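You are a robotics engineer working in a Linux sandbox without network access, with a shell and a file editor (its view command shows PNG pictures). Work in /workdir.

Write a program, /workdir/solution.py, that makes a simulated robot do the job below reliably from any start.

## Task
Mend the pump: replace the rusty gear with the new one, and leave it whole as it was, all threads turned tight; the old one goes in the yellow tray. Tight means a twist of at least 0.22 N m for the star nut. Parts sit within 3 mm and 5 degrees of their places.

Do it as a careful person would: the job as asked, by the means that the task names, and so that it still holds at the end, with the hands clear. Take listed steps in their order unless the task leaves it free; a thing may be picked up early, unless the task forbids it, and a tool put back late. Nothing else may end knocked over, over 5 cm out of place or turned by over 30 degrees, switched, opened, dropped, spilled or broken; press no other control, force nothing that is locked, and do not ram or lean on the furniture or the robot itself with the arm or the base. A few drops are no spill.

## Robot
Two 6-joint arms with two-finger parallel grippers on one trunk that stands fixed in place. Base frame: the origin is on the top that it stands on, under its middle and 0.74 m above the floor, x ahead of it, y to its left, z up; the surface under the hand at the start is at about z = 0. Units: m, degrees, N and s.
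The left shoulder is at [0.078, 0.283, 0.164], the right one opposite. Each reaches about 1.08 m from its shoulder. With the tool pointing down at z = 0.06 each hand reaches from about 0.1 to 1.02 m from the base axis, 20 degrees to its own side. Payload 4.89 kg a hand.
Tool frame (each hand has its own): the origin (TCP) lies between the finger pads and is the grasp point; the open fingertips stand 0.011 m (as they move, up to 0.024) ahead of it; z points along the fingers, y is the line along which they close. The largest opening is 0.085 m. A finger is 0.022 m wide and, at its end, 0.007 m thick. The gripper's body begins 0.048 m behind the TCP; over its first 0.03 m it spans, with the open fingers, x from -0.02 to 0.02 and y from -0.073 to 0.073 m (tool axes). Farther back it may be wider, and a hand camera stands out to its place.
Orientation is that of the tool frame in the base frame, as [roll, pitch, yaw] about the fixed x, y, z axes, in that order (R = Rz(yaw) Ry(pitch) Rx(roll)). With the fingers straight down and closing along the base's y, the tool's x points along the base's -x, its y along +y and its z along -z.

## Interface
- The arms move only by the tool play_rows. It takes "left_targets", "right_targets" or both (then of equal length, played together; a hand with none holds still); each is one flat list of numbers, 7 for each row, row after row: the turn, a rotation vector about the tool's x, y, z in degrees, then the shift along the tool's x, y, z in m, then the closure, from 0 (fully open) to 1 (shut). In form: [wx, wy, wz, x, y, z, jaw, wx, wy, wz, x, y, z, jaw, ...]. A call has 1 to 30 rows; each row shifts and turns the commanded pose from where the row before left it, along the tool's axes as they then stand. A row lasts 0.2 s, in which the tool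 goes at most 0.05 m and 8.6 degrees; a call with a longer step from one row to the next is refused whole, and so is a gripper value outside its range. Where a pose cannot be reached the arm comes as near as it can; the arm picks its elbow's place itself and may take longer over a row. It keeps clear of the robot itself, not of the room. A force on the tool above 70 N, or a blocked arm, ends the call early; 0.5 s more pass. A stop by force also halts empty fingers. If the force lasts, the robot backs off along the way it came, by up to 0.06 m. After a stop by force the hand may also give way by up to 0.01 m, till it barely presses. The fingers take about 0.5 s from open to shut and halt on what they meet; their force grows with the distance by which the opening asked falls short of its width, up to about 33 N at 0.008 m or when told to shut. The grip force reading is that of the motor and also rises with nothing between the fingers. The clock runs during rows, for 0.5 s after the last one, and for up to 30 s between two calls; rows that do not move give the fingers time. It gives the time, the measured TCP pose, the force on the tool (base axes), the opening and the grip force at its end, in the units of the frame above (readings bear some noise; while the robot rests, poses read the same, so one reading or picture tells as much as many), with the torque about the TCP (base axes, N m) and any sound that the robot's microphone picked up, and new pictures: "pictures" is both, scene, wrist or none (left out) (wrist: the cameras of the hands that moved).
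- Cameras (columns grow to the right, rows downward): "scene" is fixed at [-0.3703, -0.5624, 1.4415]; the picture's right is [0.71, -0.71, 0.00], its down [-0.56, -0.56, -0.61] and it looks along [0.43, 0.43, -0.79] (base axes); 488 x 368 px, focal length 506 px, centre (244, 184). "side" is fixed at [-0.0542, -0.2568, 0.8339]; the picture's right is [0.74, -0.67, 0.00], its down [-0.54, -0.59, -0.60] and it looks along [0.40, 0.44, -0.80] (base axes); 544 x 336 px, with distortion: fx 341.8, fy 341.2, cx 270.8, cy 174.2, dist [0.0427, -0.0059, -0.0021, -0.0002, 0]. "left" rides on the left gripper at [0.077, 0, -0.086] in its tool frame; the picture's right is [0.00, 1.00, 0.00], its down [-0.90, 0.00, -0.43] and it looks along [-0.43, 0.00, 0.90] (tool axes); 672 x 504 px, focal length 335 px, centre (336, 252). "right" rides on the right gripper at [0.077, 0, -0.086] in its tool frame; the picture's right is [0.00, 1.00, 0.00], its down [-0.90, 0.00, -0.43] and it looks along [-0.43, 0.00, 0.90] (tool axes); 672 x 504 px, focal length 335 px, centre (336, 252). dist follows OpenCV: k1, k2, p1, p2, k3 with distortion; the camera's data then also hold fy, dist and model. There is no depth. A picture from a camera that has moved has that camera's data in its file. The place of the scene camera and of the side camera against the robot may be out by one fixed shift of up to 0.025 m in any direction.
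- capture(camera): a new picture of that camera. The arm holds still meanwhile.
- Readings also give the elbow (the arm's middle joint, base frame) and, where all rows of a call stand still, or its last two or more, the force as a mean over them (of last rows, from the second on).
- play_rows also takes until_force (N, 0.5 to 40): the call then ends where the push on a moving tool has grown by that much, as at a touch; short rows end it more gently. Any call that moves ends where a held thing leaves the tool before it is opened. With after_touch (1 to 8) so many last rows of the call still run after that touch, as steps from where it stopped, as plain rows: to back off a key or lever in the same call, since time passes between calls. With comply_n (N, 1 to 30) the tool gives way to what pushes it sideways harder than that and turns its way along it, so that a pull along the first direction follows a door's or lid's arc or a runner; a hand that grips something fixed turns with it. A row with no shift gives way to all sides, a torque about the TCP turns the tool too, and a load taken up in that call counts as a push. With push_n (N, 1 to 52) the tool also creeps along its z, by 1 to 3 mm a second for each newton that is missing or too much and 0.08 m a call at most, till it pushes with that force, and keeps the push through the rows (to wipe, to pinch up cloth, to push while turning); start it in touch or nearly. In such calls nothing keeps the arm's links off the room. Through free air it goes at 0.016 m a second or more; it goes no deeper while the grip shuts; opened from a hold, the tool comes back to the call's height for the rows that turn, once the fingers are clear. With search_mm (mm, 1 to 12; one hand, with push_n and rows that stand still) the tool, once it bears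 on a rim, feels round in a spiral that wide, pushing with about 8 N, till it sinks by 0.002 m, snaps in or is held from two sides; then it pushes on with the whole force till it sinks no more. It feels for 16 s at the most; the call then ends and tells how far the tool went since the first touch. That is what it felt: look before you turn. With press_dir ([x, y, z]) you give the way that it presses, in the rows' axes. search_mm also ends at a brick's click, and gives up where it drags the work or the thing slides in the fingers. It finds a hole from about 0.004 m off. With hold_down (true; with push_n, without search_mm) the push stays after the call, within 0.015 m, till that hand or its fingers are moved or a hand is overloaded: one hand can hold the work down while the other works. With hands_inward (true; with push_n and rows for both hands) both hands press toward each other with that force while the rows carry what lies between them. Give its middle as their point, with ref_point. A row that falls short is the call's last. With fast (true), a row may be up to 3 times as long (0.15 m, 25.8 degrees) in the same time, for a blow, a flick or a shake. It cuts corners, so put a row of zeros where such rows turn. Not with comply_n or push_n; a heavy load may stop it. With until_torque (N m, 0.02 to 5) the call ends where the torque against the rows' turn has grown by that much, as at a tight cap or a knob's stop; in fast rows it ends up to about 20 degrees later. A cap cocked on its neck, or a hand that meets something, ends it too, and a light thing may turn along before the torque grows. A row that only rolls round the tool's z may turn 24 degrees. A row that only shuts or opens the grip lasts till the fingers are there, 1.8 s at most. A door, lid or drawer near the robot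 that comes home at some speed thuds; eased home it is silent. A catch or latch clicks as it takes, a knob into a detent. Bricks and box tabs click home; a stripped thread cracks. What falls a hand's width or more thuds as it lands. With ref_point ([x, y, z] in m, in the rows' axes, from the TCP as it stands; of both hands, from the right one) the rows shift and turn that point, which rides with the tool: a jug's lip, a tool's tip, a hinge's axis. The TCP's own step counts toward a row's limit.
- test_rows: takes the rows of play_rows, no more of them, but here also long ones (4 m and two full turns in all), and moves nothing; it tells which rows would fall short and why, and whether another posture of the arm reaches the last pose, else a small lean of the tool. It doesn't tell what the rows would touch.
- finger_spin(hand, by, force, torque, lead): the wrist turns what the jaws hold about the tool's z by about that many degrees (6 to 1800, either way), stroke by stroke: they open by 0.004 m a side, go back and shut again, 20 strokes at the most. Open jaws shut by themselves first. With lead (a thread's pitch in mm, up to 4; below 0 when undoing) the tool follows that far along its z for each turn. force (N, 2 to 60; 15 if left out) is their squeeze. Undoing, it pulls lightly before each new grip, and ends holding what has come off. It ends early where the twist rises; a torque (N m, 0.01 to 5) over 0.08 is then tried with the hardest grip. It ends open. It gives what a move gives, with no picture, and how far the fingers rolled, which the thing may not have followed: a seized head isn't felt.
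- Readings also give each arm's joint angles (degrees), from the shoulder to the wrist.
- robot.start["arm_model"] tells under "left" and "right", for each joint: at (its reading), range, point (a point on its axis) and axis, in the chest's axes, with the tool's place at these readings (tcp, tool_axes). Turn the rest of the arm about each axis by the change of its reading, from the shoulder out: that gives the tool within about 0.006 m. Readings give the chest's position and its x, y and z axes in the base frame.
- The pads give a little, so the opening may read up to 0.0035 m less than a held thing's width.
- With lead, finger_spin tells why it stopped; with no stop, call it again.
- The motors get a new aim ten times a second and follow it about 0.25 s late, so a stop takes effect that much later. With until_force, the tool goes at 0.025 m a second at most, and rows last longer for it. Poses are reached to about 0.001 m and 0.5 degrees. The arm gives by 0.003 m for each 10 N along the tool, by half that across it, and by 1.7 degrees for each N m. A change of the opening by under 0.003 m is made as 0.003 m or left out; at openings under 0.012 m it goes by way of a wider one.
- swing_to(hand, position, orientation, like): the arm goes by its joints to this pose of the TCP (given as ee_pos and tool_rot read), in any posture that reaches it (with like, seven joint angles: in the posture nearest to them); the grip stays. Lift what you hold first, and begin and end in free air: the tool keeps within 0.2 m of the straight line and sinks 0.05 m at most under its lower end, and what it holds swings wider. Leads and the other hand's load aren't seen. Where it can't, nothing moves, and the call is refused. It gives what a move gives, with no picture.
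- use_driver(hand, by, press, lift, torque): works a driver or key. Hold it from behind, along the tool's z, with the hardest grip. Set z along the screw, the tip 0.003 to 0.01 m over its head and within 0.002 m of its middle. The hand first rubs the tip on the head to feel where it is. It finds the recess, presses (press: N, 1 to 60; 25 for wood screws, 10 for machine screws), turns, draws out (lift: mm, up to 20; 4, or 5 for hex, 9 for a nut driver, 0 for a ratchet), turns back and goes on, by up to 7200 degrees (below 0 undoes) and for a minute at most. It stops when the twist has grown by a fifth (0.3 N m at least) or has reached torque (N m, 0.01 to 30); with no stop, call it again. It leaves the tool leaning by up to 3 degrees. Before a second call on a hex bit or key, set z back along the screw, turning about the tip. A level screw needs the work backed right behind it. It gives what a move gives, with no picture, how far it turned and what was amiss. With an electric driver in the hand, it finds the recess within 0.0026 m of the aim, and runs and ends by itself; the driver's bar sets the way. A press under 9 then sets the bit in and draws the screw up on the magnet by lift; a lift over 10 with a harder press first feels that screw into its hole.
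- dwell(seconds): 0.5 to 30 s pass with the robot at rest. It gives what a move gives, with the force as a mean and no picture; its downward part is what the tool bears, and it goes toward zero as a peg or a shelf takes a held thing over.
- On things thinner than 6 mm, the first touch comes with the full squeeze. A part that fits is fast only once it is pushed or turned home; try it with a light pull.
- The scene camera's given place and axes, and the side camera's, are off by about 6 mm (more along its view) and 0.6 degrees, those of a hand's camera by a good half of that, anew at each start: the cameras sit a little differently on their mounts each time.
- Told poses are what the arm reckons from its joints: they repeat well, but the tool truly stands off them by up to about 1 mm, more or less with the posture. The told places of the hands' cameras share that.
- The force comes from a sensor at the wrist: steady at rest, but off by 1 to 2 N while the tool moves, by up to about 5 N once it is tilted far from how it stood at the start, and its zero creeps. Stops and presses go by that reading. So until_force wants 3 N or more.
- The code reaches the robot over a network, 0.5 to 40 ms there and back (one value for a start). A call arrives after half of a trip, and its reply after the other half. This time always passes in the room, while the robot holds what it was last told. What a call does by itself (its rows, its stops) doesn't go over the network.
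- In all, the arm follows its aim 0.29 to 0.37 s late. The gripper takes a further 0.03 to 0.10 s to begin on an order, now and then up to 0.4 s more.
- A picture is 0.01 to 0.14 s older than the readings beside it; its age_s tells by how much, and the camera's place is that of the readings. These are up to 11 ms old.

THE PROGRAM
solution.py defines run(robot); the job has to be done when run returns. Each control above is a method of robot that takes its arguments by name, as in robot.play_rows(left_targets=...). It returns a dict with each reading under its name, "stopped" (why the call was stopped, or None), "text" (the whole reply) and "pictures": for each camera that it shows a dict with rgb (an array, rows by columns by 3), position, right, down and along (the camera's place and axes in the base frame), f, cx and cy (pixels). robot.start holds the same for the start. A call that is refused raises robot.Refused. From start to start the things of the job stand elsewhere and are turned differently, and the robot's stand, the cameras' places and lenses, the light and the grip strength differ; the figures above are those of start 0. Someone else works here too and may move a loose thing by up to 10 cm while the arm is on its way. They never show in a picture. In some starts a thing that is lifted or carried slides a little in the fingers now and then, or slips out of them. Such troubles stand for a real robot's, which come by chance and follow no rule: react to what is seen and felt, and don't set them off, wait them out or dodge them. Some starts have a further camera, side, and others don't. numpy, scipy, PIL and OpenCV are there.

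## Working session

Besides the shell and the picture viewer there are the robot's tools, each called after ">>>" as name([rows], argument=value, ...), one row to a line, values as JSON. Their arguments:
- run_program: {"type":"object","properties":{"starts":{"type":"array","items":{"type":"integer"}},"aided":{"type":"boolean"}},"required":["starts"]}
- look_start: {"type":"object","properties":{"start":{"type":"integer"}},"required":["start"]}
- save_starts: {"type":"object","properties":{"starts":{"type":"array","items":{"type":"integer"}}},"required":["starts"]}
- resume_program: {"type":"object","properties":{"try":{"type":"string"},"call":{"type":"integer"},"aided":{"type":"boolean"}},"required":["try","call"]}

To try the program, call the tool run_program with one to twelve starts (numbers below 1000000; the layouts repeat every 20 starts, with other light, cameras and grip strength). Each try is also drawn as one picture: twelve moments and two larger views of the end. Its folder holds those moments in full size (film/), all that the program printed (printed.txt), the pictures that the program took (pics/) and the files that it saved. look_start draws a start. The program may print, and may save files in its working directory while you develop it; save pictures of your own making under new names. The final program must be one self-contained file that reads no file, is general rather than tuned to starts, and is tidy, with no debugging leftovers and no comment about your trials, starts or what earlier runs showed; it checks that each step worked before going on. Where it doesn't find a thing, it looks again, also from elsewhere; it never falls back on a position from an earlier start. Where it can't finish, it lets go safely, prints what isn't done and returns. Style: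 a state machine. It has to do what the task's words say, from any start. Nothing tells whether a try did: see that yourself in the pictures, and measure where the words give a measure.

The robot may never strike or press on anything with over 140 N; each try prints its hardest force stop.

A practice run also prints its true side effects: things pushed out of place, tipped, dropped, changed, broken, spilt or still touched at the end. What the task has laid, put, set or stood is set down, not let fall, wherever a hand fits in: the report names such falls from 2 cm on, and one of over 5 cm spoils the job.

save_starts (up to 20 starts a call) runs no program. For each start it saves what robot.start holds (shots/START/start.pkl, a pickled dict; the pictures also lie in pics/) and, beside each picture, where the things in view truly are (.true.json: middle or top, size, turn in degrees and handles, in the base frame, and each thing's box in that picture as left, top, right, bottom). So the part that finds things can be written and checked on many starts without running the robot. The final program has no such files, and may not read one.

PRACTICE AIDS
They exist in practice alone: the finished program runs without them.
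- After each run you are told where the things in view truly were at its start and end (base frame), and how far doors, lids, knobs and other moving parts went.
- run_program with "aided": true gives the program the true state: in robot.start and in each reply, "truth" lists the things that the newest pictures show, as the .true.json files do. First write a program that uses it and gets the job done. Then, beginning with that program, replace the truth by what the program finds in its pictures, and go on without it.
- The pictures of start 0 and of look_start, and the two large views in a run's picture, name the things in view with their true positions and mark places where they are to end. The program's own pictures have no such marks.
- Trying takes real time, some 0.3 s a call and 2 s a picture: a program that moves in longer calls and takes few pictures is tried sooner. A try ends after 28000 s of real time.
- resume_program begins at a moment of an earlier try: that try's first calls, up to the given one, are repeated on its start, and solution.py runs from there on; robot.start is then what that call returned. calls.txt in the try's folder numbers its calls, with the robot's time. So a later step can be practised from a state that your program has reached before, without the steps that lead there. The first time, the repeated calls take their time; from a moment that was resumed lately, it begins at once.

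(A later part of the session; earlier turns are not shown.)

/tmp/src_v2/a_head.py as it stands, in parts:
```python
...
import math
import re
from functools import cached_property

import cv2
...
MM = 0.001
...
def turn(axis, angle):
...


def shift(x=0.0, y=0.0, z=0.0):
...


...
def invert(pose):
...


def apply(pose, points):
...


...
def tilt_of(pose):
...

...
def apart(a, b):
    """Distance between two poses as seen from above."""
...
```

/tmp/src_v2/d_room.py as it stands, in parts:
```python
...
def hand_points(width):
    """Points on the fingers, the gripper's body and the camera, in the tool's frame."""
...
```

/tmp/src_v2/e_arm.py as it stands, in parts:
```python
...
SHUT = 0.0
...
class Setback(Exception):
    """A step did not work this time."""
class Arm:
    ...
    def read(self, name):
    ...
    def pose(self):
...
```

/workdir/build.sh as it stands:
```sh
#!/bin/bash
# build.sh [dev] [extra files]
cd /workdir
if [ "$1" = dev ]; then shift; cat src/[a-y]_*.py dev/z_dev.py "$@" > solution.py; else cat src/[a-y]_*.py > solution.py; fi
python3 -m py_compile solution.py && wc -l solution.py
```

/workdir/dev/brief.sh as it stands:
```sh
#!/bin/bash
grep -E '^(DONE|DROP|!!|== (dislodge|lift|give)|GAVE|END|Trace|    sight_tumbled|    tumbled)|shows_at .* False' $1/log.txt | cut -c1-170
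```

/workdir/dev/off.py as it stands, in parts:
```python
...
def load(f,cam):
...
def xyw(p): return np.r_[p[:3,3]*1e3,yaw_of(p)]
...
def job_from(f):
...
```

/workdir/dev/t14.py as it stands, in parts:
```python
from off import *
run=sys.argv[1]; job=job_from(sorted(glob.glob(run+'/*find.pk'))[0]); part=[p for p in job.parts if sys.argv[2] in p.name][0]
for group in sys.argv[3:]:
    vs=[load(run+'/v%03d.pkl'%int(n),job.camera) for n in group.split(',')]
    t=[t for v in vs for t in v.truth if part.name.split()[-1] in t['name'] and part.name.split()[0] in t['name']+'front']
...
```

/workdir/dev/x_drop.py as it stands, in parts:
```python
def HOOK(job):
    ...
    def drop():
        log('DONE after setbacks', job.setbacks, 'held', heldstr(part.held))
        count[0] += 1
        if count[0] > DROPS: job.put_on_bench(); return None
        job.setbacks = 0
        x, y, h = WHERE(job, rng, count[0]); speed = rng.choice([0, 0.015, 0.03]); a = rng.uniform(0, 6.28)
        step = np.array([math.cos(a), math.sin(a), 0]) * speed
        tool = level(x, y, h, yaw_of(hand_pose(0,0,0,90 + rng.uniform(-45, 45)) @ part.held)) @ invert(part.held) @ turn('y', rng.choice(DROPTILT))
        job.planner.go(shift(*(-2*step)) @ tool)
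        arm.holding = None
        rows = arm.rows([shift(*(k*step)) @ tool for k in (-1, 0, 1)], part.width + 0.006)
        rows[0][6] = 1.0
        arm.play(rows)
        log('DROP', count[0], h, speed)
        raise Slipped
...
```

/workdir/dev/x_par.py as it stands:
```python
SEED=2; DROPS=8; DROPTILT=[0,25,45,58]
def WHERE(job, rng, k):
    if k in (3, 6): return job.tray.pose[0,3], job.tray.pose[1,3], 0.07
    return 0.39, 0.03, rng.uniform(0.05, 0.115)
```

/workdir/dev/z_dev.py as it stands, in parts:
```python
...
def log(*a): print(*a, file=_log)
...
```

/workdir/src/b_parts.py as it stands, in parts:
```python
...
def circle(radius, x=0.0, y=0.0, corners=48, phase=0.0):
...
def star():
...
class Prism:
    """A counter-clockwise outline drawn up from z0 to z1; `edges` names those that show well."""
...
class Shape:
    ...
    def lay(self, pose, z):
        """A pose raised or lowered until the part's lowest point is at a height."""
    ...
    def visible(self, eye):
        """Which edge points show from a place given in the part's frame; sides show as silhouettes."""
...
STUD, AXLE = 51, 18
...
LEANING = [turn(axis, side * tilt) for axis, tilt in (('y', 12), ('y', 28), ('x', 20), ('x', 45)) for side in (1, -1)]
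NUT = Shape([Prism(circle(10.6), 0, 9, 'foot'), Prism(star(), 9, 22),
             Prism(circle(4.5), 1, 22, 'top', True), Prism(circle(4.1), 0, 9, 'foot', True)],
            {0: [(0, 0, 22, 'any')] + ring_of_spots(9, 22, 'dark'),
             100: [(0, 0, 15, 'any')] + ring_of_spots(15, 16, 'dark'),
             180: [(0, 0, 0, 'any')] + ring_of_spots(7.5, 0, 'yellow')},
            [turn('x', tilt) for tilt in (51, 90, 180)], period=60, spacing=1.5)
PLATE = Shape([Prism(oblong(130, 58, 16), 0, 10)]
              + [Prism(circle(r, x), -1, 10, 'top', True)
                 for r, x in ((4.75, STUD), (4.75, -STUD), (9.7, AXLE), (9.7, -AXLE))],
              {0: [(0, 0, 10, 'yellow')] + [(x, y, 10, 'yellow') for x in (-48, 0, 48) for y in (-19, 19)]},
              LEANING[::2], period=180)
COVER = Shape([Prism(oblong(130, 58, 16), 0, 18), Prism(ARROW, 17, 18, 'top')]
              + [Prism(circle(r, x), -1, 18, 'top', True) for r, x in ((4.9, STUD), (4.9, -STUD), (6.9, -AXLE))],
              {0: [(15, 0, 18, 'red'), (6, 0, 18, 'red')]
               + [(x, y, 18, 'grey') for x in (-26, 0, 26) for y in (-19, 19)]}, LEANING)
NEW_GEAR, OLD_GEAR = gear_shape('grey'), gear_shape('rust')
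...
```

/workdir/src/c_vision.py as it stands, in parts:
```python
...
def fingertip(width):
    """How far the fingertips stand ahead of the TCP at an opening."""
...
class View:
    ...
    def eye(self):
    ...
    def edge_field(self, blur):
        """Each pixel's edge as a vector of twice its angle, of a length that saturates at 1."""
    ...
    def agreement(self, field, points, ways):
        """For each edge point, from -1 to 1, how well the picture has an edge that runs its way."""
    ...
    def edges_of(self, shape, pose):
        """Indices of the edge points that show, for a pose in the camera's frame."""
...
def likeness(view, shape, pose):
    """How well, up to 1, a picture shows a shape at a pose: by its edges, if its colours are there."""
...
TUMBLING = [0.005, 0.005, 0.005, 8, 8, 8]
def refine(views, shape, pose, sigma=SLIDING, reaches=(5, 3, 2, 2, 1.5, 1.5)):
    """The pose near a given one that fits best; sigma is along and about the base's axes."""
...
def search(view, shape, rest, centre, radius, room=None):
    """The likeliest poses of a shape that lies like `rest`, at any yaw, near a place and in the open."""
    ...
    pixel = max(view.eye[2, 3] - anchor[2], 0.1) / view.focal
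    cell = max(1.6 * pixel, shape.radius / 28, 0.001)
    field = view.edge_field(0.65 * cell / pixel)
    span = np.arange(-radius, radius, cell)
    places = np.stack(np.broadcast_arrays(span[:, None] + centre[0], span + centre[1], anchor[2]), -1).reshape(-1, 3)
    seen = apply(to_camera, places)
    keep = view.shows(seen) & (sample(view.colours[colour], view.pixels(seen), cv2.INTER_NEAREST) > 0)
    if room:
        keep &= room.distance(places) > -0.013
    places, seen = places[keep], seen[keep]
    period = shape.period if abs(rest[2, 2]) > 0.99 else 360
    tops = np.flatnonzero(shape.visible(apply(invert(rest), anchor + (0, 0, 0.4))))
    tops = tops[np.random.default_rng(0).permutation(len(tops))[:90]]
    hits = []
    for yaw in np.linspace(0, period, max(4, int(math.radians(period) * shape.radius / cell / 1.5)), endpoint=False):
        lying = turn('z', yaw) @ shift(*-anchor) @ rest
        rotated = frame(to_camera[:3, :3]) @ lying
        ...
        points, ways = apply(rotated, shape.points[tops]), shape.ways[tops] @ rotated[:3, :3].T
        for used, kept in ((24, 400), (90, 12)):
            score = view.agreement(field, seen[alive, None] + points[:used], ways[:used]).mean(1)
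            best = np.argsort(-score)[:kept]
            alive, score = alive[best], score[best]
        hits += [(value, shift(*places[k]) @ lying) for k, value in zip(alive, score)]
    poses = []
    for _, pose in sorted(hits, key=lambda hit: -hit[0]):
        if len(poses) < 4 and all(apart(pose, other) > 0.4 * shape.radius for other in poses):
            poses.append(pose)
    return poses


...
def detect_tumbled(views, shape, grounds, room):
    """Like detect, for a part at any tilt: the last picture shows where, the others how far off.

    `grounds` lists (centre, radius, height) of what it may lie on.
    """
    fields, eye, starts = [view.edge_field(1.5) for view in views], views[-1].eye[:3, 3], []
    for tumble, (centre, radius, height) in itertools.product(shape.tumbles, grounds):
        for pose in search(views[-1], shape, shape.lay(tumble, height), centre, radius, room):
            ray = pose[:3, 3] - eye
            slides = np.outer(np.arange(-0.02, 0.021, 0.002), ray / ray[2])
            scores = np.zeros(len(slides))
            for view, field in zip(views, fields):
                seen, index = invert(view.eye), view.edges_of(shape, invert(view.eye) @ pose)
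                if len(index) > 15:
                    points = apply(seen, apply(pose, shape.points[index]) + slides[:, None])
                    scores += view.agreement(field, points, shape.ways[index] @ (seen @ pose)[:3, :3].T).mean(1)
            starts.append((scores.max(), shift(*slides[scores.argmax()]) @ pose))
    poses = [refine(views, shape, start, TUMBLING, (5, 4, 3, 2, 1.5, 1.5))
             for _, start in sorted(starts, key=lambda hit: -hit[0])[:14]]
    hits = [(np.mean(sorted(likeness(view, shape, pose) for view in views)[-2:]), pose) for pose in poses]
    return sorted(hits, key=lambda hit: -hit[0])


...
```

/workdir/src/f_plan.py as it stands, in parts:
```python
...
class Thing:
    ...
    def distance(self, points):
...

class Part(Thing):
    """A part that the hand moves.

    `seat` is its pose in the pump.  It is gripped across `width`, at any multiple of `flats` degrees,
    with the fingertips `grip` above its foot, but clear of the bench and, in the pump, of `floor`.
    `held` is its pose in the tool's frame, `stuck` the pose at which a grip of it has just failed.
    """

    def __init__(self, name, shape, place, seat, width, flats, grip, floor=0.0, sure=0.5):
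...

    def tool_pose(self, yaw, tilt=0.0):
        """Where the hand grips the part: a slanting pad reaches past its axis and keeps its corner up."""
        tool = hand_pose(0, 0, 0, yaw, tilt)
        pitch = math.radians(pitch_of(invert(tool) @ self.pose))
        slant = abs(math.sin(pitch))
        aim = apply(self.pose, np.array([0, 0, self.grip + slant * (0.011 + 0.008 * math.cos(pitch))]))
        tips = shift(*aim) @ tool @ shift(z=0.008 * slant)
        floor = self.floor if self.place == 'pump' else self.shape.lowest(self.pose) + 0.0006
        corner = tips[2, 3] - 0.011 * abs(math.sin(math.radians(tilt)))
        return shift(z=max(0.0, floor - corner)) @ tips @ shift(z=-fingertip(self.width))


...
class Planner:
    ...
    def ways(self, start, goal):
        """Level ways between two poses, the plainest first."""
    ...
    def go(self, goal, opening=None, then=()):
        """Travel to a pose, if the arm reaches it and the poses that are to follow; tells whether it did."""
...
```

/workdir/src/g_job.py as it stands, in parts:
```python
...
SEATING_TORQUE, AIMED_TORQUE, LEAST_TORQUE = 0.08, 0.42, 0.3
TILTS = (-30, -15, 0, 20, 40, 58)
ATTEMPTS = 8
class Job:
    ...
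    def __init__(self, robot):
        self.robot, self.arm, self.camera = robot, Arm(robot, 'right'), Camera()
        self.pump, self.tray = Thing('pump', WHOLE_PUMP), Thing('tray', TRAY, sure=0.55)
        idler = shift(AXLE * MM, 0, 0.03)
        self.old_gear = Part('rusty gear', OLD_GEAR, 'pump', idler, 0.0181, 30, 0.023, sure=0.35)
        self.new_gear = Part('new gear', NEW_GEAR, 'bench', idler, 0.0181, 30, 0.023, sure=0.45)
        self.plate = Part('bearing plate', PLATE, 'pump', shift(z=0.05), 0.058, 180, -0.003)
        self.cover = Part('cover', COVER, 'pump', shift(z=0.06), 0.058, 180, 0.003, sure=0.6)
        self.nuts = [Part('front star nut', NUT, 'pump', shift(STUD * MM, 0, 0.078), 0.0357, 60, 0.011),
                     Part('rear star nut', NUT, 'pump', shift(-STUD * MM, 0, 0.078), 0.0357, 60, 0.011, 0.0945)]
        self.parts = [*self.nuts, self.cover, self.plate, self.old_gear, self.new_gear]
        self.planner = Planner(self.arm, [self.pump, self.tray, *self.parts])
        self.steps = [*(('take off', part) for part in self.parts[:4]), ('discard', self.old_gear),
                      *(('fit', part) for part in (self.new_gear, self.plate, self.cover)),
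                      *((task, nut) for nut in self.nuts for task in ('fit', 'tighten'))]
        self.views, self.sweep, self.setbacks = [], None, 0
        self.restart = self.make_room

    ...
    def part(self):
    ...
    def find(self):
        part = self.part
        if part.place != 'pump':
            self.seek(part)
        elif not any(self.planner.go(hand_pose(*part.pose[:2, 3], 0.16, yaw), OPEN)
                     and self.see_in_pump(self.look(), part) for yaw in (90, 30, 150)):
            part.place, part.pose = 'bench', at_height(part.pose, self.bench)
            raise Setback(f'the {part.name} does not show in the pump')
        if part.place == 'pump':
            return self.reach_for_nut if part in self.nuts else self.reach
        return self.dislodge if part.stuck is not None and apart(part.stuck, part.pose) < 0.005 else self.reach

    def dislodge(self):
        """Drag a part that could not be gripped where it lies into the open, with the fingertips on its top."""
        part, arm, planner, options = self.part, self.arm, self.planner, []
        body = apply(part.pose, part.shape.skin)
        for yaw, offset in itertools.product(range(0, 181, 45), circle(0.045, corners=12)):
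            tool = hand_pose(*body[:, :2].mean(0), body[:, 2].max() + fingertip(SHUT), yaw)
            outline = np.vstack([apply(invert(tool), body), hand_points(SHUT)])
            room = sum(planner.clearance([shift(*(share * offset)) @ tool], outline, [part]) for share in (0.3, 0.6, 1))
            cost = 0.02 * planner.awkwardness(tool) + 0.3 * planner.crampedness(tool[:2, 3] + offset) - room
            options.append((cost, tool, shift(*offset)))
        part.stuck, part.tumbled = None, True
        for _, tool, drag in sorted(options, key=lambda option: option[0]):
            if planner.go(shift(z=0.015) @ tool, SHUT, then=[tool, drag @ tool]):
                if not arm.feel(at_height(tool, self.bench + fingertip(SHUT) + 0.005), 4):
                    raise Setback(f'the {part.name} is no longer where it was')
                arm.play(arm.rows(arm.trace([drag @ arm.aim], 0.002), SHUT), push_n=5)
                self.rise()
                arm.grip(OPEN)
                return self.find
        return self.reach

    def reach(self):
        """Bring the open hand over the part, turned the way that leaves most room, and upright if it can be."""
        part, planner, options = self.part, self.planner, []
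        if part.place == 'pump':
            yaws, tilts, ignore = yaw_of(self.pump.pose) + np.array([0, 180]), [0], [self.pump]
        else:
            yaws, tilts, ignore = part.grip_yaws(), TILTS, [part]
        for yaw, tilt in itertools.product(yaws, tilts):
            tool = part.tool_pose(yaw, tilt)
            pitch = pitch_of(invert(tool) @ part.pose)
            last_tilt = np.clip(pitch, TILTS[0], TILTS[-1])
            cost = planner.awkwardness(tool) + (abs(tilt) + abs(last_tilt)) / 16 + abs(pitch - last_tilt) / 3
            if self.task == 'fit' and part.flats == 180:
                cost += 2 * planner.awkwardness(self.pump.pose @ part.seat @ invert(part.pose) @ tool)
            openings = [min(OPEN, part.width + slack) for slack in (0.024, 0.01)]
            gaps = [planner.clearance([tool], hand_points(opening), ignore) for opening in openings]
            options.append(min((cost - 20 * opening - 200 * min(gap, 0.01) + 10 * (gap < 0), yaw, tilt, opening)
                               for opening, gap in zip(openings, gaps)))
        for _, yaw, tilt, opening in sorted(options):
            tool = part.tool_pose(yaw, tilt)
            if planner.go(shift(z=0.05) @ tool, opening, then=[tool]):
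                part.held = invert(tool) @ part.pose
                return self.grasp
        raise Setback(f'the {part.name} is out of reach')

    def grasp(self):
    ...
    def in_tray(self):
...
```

```bash
cd /workdir/dev; cat > t18.py <<'E'
from off import *
run=sys.argv[1]; job=job_from(sorted(glob.glob(run+'/*find.pk'))[0]); part=[p for p in job.parts if sys.argv[2] in p.name][0]; shape=part.shape
vs=[load(run+'/v%03d.pkl'%int(n),job.camera) for n in sys.argv[3].split(',')]
c=np.array(eval(sys.argv[4])); tilt=float(sys.argv[5])
best=[]
for yaw in range(0,360,10):
    p=turn('z',yaw)@turn('x',tilt); p=shift(*(c-apply(p,np.array([0,0,shape.height/2]))))@p
    p=refine(vs,shape,p,TUMBLING,(5,4,3,2,1.5,1.5)); best.append((np.mean([likeness(v,shape,p) for v in vs]),p))
s,true=max(best,key=lambda b:b[0]); print(s,xyw(true),tilt_of(true), true[2,:3])
for v in vs:
    pixel=(v.eye[2,3]-0.02)/v.focal; cell=max(1.6*pixel,shape.radius/28,0.001); print('cell',cell,pixel)
    for blur in (0.65*cell/pixel,):
        field=v.edge_field(blur)
        def sc(p,top):
            q=invert(v.eye)@p
            i=np.flatnonzero(shape.visible(apply(invert(p),p[:3,3]+(0,0,0.4)))) if top else v.edges_of(shape,q)
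            return v.agreement(field,apply(q,shape.points[i]),shape.ways[i]@q[:3,:3].T).mean()
        print(blur,'true top %.2f own %.2f'%(sc(true,1),sc(true,0)))
        for p in search(v,shape,shape.lay(turn('x',tilt),0.003),c[:2],0.15,job.planner.room): print('    ',xyw(p).round(),'%.2f %.2f'%(sc(p,1),sc(p,0)), job.planner.room.distance(p[:3,3]))
print(turn('x',tilt)[2,:3])
E
python3 t18.py ../runs/022_start24 front 5,6 0.304,-0.142,0.019 51; python3 t18.py ../runs/023_start24 front 51,52 0.239,-0.023,0.018 90
```

```text
0.8113687551104991 [ 311.54 -145.24    9.85 -114.54] 51.54313007564946 [0.   0.78 0.62]
cell 0.001132252933423209 0.0007076580833895056
1.04 true top 0.68 own 0.70
     [ 276.  -73.   11. -173.] 0.79 0.71 0.16097782724271817
     [ 308.  -69.   11. -173.] 0.80 0.73 0.12721121771072846
     [ 267.  -75.   11. -178.] 0.77 0.75 0.17019916039170543
     [ 297.  -71.   11. -178.] 0.76 0.70 0.14067821063276353
cell 0.001270952126767607 0.0007943450792297543
1.04 true top 0.66 own 0.65
     [ 312. -145.   11. -113.] 0.64 0.62 0.1744180601295413
     [ 271. -186.   11.  -86.] 0.55 0.53 0.22798861143232219
     [ 269. -177.   11.  -81.] 0.56 0.54 0.22377416997969524
     [ 268. -169.   11.  -75.] 0.54 0.51 0.22026669409945462
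[0.   0.78 0.63]
0.4604459735891323 [249.33 -19.14  18.25 -75.3 ] 89.85941586782363 [-0.05  1.    0.  ]
cell 0.001 0.0002974715839767854
2.1850826600322466 true top -0.01 own -0.14
     [229. -26.  21.  55.] 0.34 0.10 0.18756577808748212
     [ 256.  -34.   21. -131.] 0.37 0.22 0.16940113437671084
     [ 253.  -46.   21. -127.] 0.34 0.14 0.17113755354185337
     [198. -13.  21.  89.] 0.35 0.20 0.1575
cell 0.0011314510691180636 0.0007071569181987897
1.04 true top 0.56 own 0.67
     [251. -24.  21. -72.] 0.62 0.66 0.17321283390805578
     [221. -32.  21. 106.] 0.56 0.57 0.17777756377319945
     [253. -33.  21. -77.] 0.50 0.47 0.16940113437671084
     [223. -40.  21. 106.] 0.48 0.48 0.18357794065928396
[0. 1. 0.]
```

```bash
cd /workdir; python3 - <<'E'
p='src/b_parts.py'; s=open(p).read()
s=s.replace("Prism(circle(10.6), 0, 9, 'foot'), Prism(star(), 9, 22),","Prism(circle(10.6), 0, 9, 'foot side'), Prism(star(), 9, 22, 'top foot side'),")
open(p,'w').write(s)
p='src/c_vision.py'; s=open(p).read()
s=s.replace("if len(poses) < 4 and all(apart(pose, other) > 0.4 * shape.radius for other in poses):","if len(poses) < 5 and all(apart(pose, other) > 0.6 * shape.radius for other in poses):")
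s=s.replace("key=lambda hit: -hit[0])[:14]]","key=lambda hit: -hit[0])[:20]]")
s=s.replace("room.distance(places) > -0.013","room.distance(places) > -0.008")
open(p,'w').write(s)
E
cd dev; python3 t14.py ../runs/024_start24 'new gear' 1,2 2,1 3,4 3,4,5 6,7 9,10 11,12; python3 t14.py ../runs/022_start24 'front' 1,2 2,3 5,6;  python3 t14.py ../runs/023_start24 'front' 53,54 
```

```text
1,2 6s [0.404, 0.05, 0.017] 121
   0.41 [424.  58.  23.] 89 False
   0.33 [425.  72.  40.] 93 False
   0.30 [423.   1.  40.] 92 False
   0.27 [415.  47.  13.] 90 False
2,1 8s [0.404, 0.05, 0.017] 121
   0.33 [446.  78.   2.] 120 False
   0.33 [452. 166.  -2.] 114 False
   0.32 [447.  50.  -0.] 120 False
   0.32 [510. -18. -14.] 93 False
3,4 6s [0.398, 0.105, 0.017] 120
   0.43 [398. 106.  17.] 119 True
   0.43 [401. 107.  10.] 113 False
   0.30 [407. 134.  -4.] 120 False
   0.29 [251. 192.  40.] 120 False
3,4,5 9s [0.398, 0.105, 0.017] 120
   0.41 [399. 103.  18.] 112 True
   0.36 [240.  67.  35.] 87 True
   0.33 [420. 143.  29.] 114 False
   0.33 [240.  73.  39.] 114 True
6,7 6s [0.398, 0.105, 0.017] 120
   0.59 [399. 105.  17.] 120 True
   0.32 [428.  19.  38.] 88 False
   0.32 [429.  99.  21.] 89 True
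   0.25 [399.  98.  26.] 95 False
9,10 6s [0.398, 0.105, 0.017] 120
   0.49 [398. 106.  16.] 120 True
   0.39 [400. 102.  23.] 109 False
   0.28 [413. 111.   3.] 74 False
   0.28 [226.  80.  17.] 116 True
11,12 6s [0.398, 0.105, 0.017] 120
   0.45 [398. 103.  18.] 114 True
   0.42 [398. 104.  19.] 118 True
   0.37 [240.  52.  69.] 69 True
   0.34 [242.  62.  52.] 113 True
1,2 22s [0.304, -0.142, 0.019] 51
   0.75 [245. 152.  88.] 0 True
   0.45 [283.  83.   6.] 86 False
   0.43 [ 303. -143.   13.] 18 True
   0.39 [ 304. -143.   17.] 52 True
2,3 18s [0.304, -0.142, 0.019] 51
   0.83 [245. 152.  88.] 0 True
   0.83 [ 304. -142.   18.] 51 True
   0.47 [ 302. -146.    8.] 22 False
   0.45 [ 301. -148.    8.] 31 False
5,6 17s [0.304, -0.142, 0.019] 51
   0.81 [ 304. -142.   17.] 52 True
   0.45 [ 305. -142.   20.] 90 True
   0.36 [243.  38.  29.] 51 True
   0.34 [251.  36.  31.] 53 True
53,54 17s [0.239, -0.023, 0.018] 90
   0.87 [245. 152.  88.] 1 True
   0.77 [239. -23.  16.] 90 True
   0.59 [231. -25.  16.] 90 True
   0.39 [246.  25.  44.] 82 True
```

```bash
cd /workdir; ./build.sh dev dev/x_resume.py dev/x_par.py dev/x_drop.py
```

```text
1773 solution.py
```

>>> resume_program(try="019_start24", call=214, aided=true)

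```text
start 24: the program ran to its end; ended at 823 s after 201 calls; force stops 0; side effects: op tray was pushed out of place; op tray is still touched; picture: runs/025_start24/film.png
truly, at the start (base frame, m): drive gear middle [0.245, 0.118, 0.063], turned -90.0 degrees; new gear middle [0.368, 0.074, 0.02], turned -41.0 degrees; bearing plate middle [0.245, 0.1, 0.055], turned -90.0 degrees; pump cover middle [0.245, 0.1, 0.069], turned -90.0 degrees; star nut middle [0.245, 0.151, 0.089], turned -90.0 degrees; star nut middle [0.245, 0.049, 0.089], turned -90.0 degrees; yellow tray top [0.301, -0.129, 0.004], turned -82.0 degrees; repair tool box lid middle [0.589, -0.33, 0.167], turned to -0.0 degrees (shut 0.0, open 105.0); repair tool box middle [0.59, -0.33, 0.062], turned -90.0 degrees; leaflet middle [0.525, 0.19, 0.133], turned -92.0 degrees; worn parts tray middle [0.301, -0.129, 0.013], turned -82.0 degrees
truly, at the end (base frame, m): drive gear middle [0.245, 0.118, 0.063], turned -90.0 degrees; new gear middle [0.369, -0.228, 0.021], turned 57.0 degrees; bearing plate middle [0.26, 0.279, 0.005], turned -45.0 degrees; pump cover middle [0.14, 0.205, 0.009], turned -90.0 degrees; star nut middle [0.17, -0.11, 0.011], turned 150.0 degrees; star nut middle [0.185, -0.035, 0.011], turned -30.0 degrees; rusty gear middle [0.332, -0.172, 0.024], turned -66.0 degrees; yellow tray top [0.338, -0.173, 0.004], turned -79.0 degrees; worn parts tray middle [0.338, -0.173, 0.013], turned -79.0 degrees; repair tool box middle [0.59, -0.33, 0.062], turned -90.0 degrees; repair tool box lid middle [0.589, -0.33, 0.167], turned to -0.0 degrees (shut 0.0, open 105.0); leaflet middle [0.525, 0.19, 0.133], turned -92.0 degrees
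truly, parts that move: repair tool box lid turns from 0 (shut) to 105 (open) degrees: -0 at the start, -0 to -0 on the way, -0 at the end
drop: row 1 steps farther than a row can; nothing moved
drop: row 1 steps farther than a row can; nothing moved
drop: the new gear slipped out of the fingers
grasp: the fingers met something over the new gear
grasp: the new gear is no longer where it was
grasp: the fingers met something over the new gear
grasp: the fingers met something over the new gear
grasp: the fingers met something over the new gear
grasp: the fingers met something over the new gear
grasp: the fingers met something over the new gear
```

```bash
cd /workdir; dev/brief.sh $(ls -d runs/* | tail -1) | head -90
```

```text
DONE after setbacks 0 held [ -0.3  -0.1 -47.2  -0.4   0.2]
    shows_at new gear False [335.8  54.6  -0.6  -0.4   0. ] 0.36 true [0.335, 0.055, 0.02] -60.0 0
== lift ('fit', 'new gear')  clock 421 real 60 cpu 10 call 20
DONE after setbacks 1 held [ -0.6  -0.  -47.5 -30.1   0.2]
== lift ('fit', 'new gear')  clock 446 real 101 cpu 12 call 40
DONE after setbacks 1 held [ -0.1  -0.  -47.5 -60.3   0.1]
DROP 3 0.07 0.015
    tumbled 12s 0.61 [ 318. -181.   23.   92.   90.] | 0.43 [ 331. -203.    5.  174.   95.] | 0.36 [ 318. -173.   25.   80.   93.] | 0.32 [ 358. -183.   24.  -94.   91.]
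    sight_tumbled new gear True True [ 318.2 -180.6   23.5    1.8   90.3] mid [ 338.2 -182.    23.4] true [0.338, -0.182, 0.025] 86.0 90
!!  Setback the fingers met something over the new gear [ 357.7 -184.    43.   179.   165. ]
    tumbled 11s 0.65 [ 318. -181.   23.   92.   91.] | 0.43 [ 315. -180.   26.   91.  106.] | 0.41 [ 358. -183.   28.  -94.   93.] | 0.39 [ 331. -202.   14. -178.   86.]
    sight_tumbled new gear True True [ 317.8 -180.6   22.6    1.7   90.8] mid [ 337.8 -181.9   22.4] true [0.338, -0.182, 0.025] 86.0 90
== dislodge ('fit', 'new gear')  clock 489 real 176 cpu 36 call 64
    tumbled 9s 0.61 [ 273. -176.   23.   86.   90.] | 0.41 [ 282. -210.   13. -170.   85.] | 0.39 [ 269. -176.   28.   85.  117.] | 0.36 [ 292. -177.   19.  -93.   88.]
    sight_tumbled new gear True True [ 273.5 -176.4   23.5   -4.1   89.8] mid [ 293.4 -177.6   23.5] true [0.294, -0.177, 0.024] 86.0 90
    shows_at new gear False [ 274.  -176.4   23.4   -3.8   89.8] 0.38 true [0.294, -0.177, 0.024] 86.0 90
!!  Setback the new gear is no longer where it was [ 318.5 -178.7   39.4  176.7  150. ]
    tumbled 9s 0.70 [ 273. -177.   24.   85.   90.] | 0.43 [ 271. -177.   28.   85.  107.] | 0.42 [ 286. -210.   12. -171.   87.] | 0.28 [ 287. -211.   40. -166.  116.]
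    sight_tumbled new gear True True [ 273.4 -176.6   23.6   -4.8   90.2] mid [ 293.4 -177.9   23.5] true [0.294, -0.177, 0.025] 86.0 90
== dislodge ('fit', 'new gear')  clock 546 real 266 cpu 55 call 90
    tumbled 9s 0.58 [ 287. -177.   31.   86.  121.] | 0.35 [ 290. -177.   24.   86.   97.] | 0.24 [ 297. -209.   34. -170.  120.] | 0.20 [148. 104.  60. 110. 116.]
    sight_tumbled new gear True True [ 286.7 -177.2   30.8   -3.5  121.3] mid [ 303.7 -178.3   20.4] true [0.304, -0.178, 0.021] 60.0 120
!!  Setback the fingers met something over the new gear [ 317.5 -179.1   57.2  178.3  165.1]
    tumbled 10s 0.58 [ 289. -166.   32.   78.  122.] | 0.41 [ 291. -166.   26.   76.   98.] | 0.32 [ 290. -209.    6.  171.   91.] | 0.28 [ 324. -179.   -0. -105.   88.]
    sight_tumbled new gear True True [ 288.8 -165.5   31.7  -12.4  122.1] mid [ 304.9 -170.9   21.1] true [0.305, -0.171, 0.021] 60.0 121
!!  Setback the fingers met something over the new gear [ 323.2 -178.2   52.7  158.   150. ]
    tumbled 13s 0.43 [ 289. -165.   30.   69.  119.] | 0.40 [ 292. -164.   25.   67.   99.] | 0.30 [ 324. -180.   -2. -110.   91.] | 0.30 [ 292.   29.   89. -102.   84.]
    sight_tumbled new gear False True [ 288.8 -165.6   31.9  -12.5  122. ] mid [ 304.9 -171.    21.3] true [0.305, -0.169, 0.021] 55.0 121
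    tumbled 8s 0.28 [203. -33.   6. -82.  89.] | 0.23 [ 300. -139.   38.    6.   91.] | 0.23 [202. -33.  28. -56. 114.] | 0.23 [ 293. -163.   38.   14.  176.]
    sight_tumbled new gear False True [ 288.8 -165.6   31.9  -12.5  122. ] mid [ 304.9 -171.    21.3] true [0.305, -0.169, 0.021] 55.0 121
    tumbled 13s 0.65 [ 289. -163.   31.   77.  122.] | 0.34 [ 161. -104.   23.   62.  125.] | 0.32 [ 303. -178.   30.  171.   94.] | 0.31 [ 271.   58.   60. -100.   87.]
    sight_tumbled new gear True True [ 289.4 -163.3   31.5  -13.   122.1] mid [ 305.2 -169.5   20.9] true [0.305, -0.169, 0.021] 55.0 121
== dislodge ('fit', 'new gear')  clock 657 real 440 cpu 110 call 134
    tumbled 12s 0.61 [ 293. -165.   30.   67.  121.] | 0.37 [ 297. -166.   22.   70.   93.] | 0.30 [ 330. -183.   14. -109.   87.] | 0.27 [ 304. -178.   15.  168.   90.]
    sight_tumbled new gear True True [ 293.4 -164.7   30.1  -22.9  121.1] mid [ 309.1 -171.3   19.7] true [0.309, -0.171, 0.021] 60.0 120
!!  Setback the fingers met something over the new gear [ 326.8 -177.9   42.2  158.2  150. ]
    tumbled 12s 0.58 [ 293. -165.   30.   67.  120.] | 0.45 [ 296. -166.   27.   70.   99.] | 0.29 [ 330. -182.    8. -113.   90.] | 0.28 [235.  65.  73.  88. 120.]
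    sight_tumbled new gear True True [ 293.4 -164.8   29.9  -22.7  120.2] mid [ 309.4 -171.4   19.8] true [0.309, -0.171, 0.021] 60.0 120
== dislodge ('fit', 'new gear')  clock 718 real 533 cpu 136 call 159
    tumbled 13s 0.63 [ 330. -188.   31.   51.  122.] | 0.35 [ 348. -216.    8. -161.   91.] | 0.27 [ 343. -209.   47.  171.  119.] | 0.26 [ 337. -203.   35.  157.   91.]
    sight_tumbled new gear True True [ 330.2 -188.3   31.3  -38.8  122.2] mid [ 345.  -196.5   20.7] true [0.345, -0.196, 0.021] 58.0 121
!!  Setback the fingers met something over the new gear [ 351.3 -200.    46.8  -39.9  179.9]
    tumbled 7s 0.56 [ 331. -188.   31.   64.  121.] | 0.42 [ 342. -216.   15. -173.   94.] | 0.33 [ 333. -189.   28.   66.   98.] | 0.28 [ 350. -212.   37. -171.  114.]
    sight_tumbled new gear True True [ 330.6 -187.5   31.1  -26.2  121.1] mid [ 345.9 -195.2   20.8] true [0.346, -0.195, 0.021] 55.0 120
== dislodge ('fit', 'new gear')  clock 780 real 626 cpu 157 call 184
    tumbled 8s 0.61 [ 353. -221.   30.   65.  121.] | 0.37 [ 374. -247.    2. -172.   89.] | 0.31 [ 363. -245.   23.  169.   89.] | 0.28 [ 361. -250.   18.  173.  113.]
    sight_tumbled new gear True True [ 353.5 -221.5   30.2  -25.2  120.8] mid [ 369.  -228.8   20. ] true [0.369, -0.228, 0.021] 57.0 120
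    shows_at tray False [ 301.2 -129.3   -0.9   98.5    0.1] 0.03 true [0.338, -0.173, 0.013] -79.0 0
!!  Setback the fingers met something over the new gear [ 376.1 -231.7   46.8    3.6  179.6]
GAVE UP
END real 687 cpu 167 clock 823
```

```bash
cd /workdir; grep -n '\.width\|\.flats\|\.grip\b' src/f_plan.py src/g_job.py | grep -v 'arm\.width\b.*arm.grip\|arm\.grip('
```

```text
src/f_plan.py:30:        self.seat, self.width, self.flats, self.grip, self.floor = seat, width, flats, grip, floor
src/f_plan.py:35:        step = 30 if tilt_of(self.pose) > 25 and self.flats < 180 else self.flats
src/f_plan.py:45:        aim = apply(self.pose, np.array([0, 0, self.grip + slant * (0.011 + 0.008 * math.cos(pitch))]))
src/f_plan.py:49:        return shift(z=max(0.0, floor - corner)) @ tips @ shift(z=-fingertip(self.width))
src/g_job.py:75:        return View(self.robot.capture(camera='right')['pictures']['right'], self.arm.pose, self.arm.width, self.camera)
src/g_job.py:203:        load, hand = apply(part.held, part.shape.skin), hand_points(part.width + 0.024)
src/g_job.py:269:        if not -0.003 < arm.width - self.part.width < 0.006:
src/g_job.py:424:            if self.task == 'fit' and part.flats == 180:
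src/g_job.py:426:            openings = [min(OPEN, part.width + slack) for slack in (0.024, 0.01)]
src/g_job.py:450:        if abs(arm.width - part.width) > (0.008 if tilt_of(part.pose) > 10 else 0.002):
src/g_job.py:483:        came_from, part.place, arm.holding = part.place, 'hand', arm.width
src/g_job.py:512:        outline = planner.outline(gear.width + 0.018)
src/g_job.py:614:        zero, width, twists, most = arm.torque, arm.width, [0.0, 0.0], 0.0
src/g_job.py:621:            if most > AIMED_TORQUE or arm.width > width + 0.001:
```

```bash
cd /workdir; python3 - <<'E'
p='src/a_head.py'; s=open(p).read()
s=s.replace("import re\nfrom functools","import re\nfrom collections import namedtuple\nfrom functools")
open(p,'w').write(s)

p='src/f_plan.py'; s=open(p).read()
old=s[s.index("class Part(Thing):"):s.index("    def tool_pose(self")]
s=s.replace(old,'''# Across a width, at any multiple of `flats` degrees, with the fingertips at a height above the part's foot.
Grip = namedtuple('Grip', 'width flats height')


class Part(Thing):
    """A part that the hand moves.

    `seat` is its pose in the pump, where the fingertips stay above `floor`; `grips` are those for it
    standing and, if that differs, lying.  `held` is its pose in the tool's frame, and `stuck` the pose
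    at which a grip of it has just failed.
    """

    def __init__(self, name, shape, place, seat, grips, floor=0.0, sure=0.5):
        super().__init__(name, shape, place, sure)
        self.seat, self.grips, self.floor = seat, grips, floor
        self.held, self.stuck = None, None

    @property
    def grip(self):
        return self.grips[-1 if tilt_of(self.pose) > 25 else 0]

    def grip_yaws(self):
        """The hand's yaws at which the fingers close level on the part."""
        axes = [(self.pose @ turn('z', angle))[:3, 1] for angle in range(0, 360, self.grip.flats)]
        least = min(abs(z) for _, _, z in axes)
        return [math.degrees(math.atan2(-x, y)) for x, y, z in axes if abs(z) < least + 0.2]

''')
s=s.replace("self.grip + slant *","self.grip.height + slant *").replace("-fingertip(self.width))","-fingertip(self.grip.width))")
open(p,'w').write(s)

p='src/g_job.py'; s=open(p).read()
old=s[s.index("        idler = shift(AXLE"):s.index("        self.parts = [*self.nuts")]
s=s.replace(old,'''        idler = shift(AXLE * MM, 0, 0.03)
        self.old_gear = Part('rusty gear', OLD_GEAR, 'pump', idler, GEAR_GRIPS, sure=0.35)
        self.new_gear = Part('new gear', NEW_GEAR, 'bench', idler, GEAR_GRIPS, sure=0.45)
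        self.plate = Part('bearing plate', PLATE, 'pump', shift(z=0.05), [Grip(0.058, 180, -0.003)])
        self.cover = Part('cover', COVER, 'pump', shift(z=0.06), [Grip(0.058, 180, 0.003)], sure=0.6)
        self.nuts = [Part('front star nut', NUT, 'pump', shift(STUD * MM, 0, 0.078), NUT_GRIPS),
                     Part('rear star nut', NUT, 'pump', shift(-STUD * MM, 0, 0.078), NUT_GRIPS, floor=0.0945)]
''')
s=s.replace("TILTS = (-30","""GEAR_GRIPS = [Grip(0.0181, 30, 0.023), Grip(0.04, 30, 0.002)]
NUT_GRIPS = [Grip(0.0357, 60, 0.011), Grip(0.038, 30, 0.011)]
TILTS = (-30""")
s=s.replace("part.width","part.grip.width").replace("gear.width","gear.grip.width").replace("part.flats","part.grip.flats")
s=s.replace('''            outline = np.vstack([apply(invert(tool), body), hand_points(SHUT)])
''','''            outline = np.vstack([apply(invert(tool), body + (0, 0, 0.01)), hand_points(SHUT)])
''')
s=s.replace('''        return self.dislodge if part.stuck is not None and apart(part.stuck, part.pose) < 0.005 else self.reach
''','''        if part.stuck is None or apart(part.stuck, part.pose) > 0.005:
            return self.reach
        return self.end_step if part is self.old_gear and self.in_tray() else self.dislodge
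''')
s=s.replace('''                return self.grasp
        raise Setback(f'the {part.name} is out of reach')''','''                return self.grasp
        part.stuck = part.pose
        raise Setback(f'the {part.name} is out of reach')''')
open(p,'w').write(s)
p='dev/x_drop.py'; s=open(p).read()
s=s.replace("part.width","part.grip.width").replace("        job.planner.go(shift(*(-2*step)) @ tool)\n","        if not job.planner.go(shift(*(-2*step)) @ tool): log('NO WAY'); return drop\n")
open(p,'w').write(s)
E
cat > dev/x_par.py <<'E'
SEED=3; DROPS=8; DROPTILT=[25,45,58]
def WHERE(job, rng, k):
    if k in (2, 6): return job.tray.pose[0,3], job.tray.pose[1,3], 0.07
    return 0.345, 0.0, rng.uniform(0.06, 0.115)
E
./build.sh dev dev/x_resume.py dev/x_par.py dev/x_drop.py
```

```text
1786 solution.py
```

>>> resume_program(try="019_start24", call=214, aided=true)

```text
start 24: the program ran to its end; ended at 995 s after 214 calls; force stops 0; side effects: none; picture: runs/026_start24/film.png
truly, at the start (base frame, m): drive gear middle [0.245, 0.118, 0.063], turned -90.0 degrees; new gear middle [0.368, 0.074, 0.02], turned -41.0 degrees; bearing plate middle [0.245, 0.1, 0.055], turned -90.0 degrees; pump cover middle [0.245, 0.1, 0.069], turned -90.0 degrees; star nut middle [0.245, 0.151, 0.089], turned -90.0 degrees; star nut middle [0.245, 0.049, 0.089], turned -90.0 degrees; yellow tray top [0.301, -0.129, 0.004], turned -82.0 degrees; repair tool box lid middle [0.589, -0.33, 0.167], turned to -0.0 degrees (shut 0.0, open 105.0); repair tool box middle [0.59, -0.33, 0.062], turned -90.0 degrees; leaflet middle [0.525, 0.19, 0.133], turned -92.0 degrees; worn parts tray middle [0.301, -0.129, 0.013], turned -82.0 degrees
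truly, at the end (base frame, m): drive gear middle [0.245, 0.118, 0.063], turned -90.0 degrees; new gear middle [0.252, -0.131, 0.031], turned -133.0 degrees; bearing plate middle [0.26, 0.279, 0.005], turned -45.0 degrees; pump cover middle [0.14, 0.205, 0.009], turned -90.0 degrees; star nut middle [0.17, -0.11, 0.011], turned 150.0 degrees; star nut middle [0.185, -0.035, 0.011], turned -30.0 degrees; rusty gear middle [0.312, -0.131, 0.024], turned -85.0 degrees; yellow tray top [0.301, -0.138, 0.004], turned -86.0 degrees; worn parts tray middle [0.301, -0.138, 0.013], turned -86.0 degrees; repair tool box middle [0.59, -0.33, 0.062], turned -90.0 degrees; repair tool box lid middle [0.589, -0.33, 0.167], turned to -0.0 degrees (shut 0.0, open 105.0); leaflet middle [0.525, 0.19, 0.133], turned -92.0 degrees
truly, parts that move: repair tool box lid turns from 0 (shut) to 105 (open) degrees: -0 at the start, -0 to -0 on the way, -0 at the end
drop: the new gear slipped out of the fingers
drop: the new gear slipped out of the fingers
drop: the new gear slipped out of the fingers
grasp: the fingers met something over the new gear
drop: the new gear slipped out of the fingers
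grasp: the new gear is no longer where it was
grasp: the new gear is no longer where it was
grasp: the new gear is no longer where it was
grasp: the new gear is no longer where it was
grasp: the new gear is no longer where it was
grasp: the new gear is no longer where it was
grasp: the new gear is no longer where it was
```

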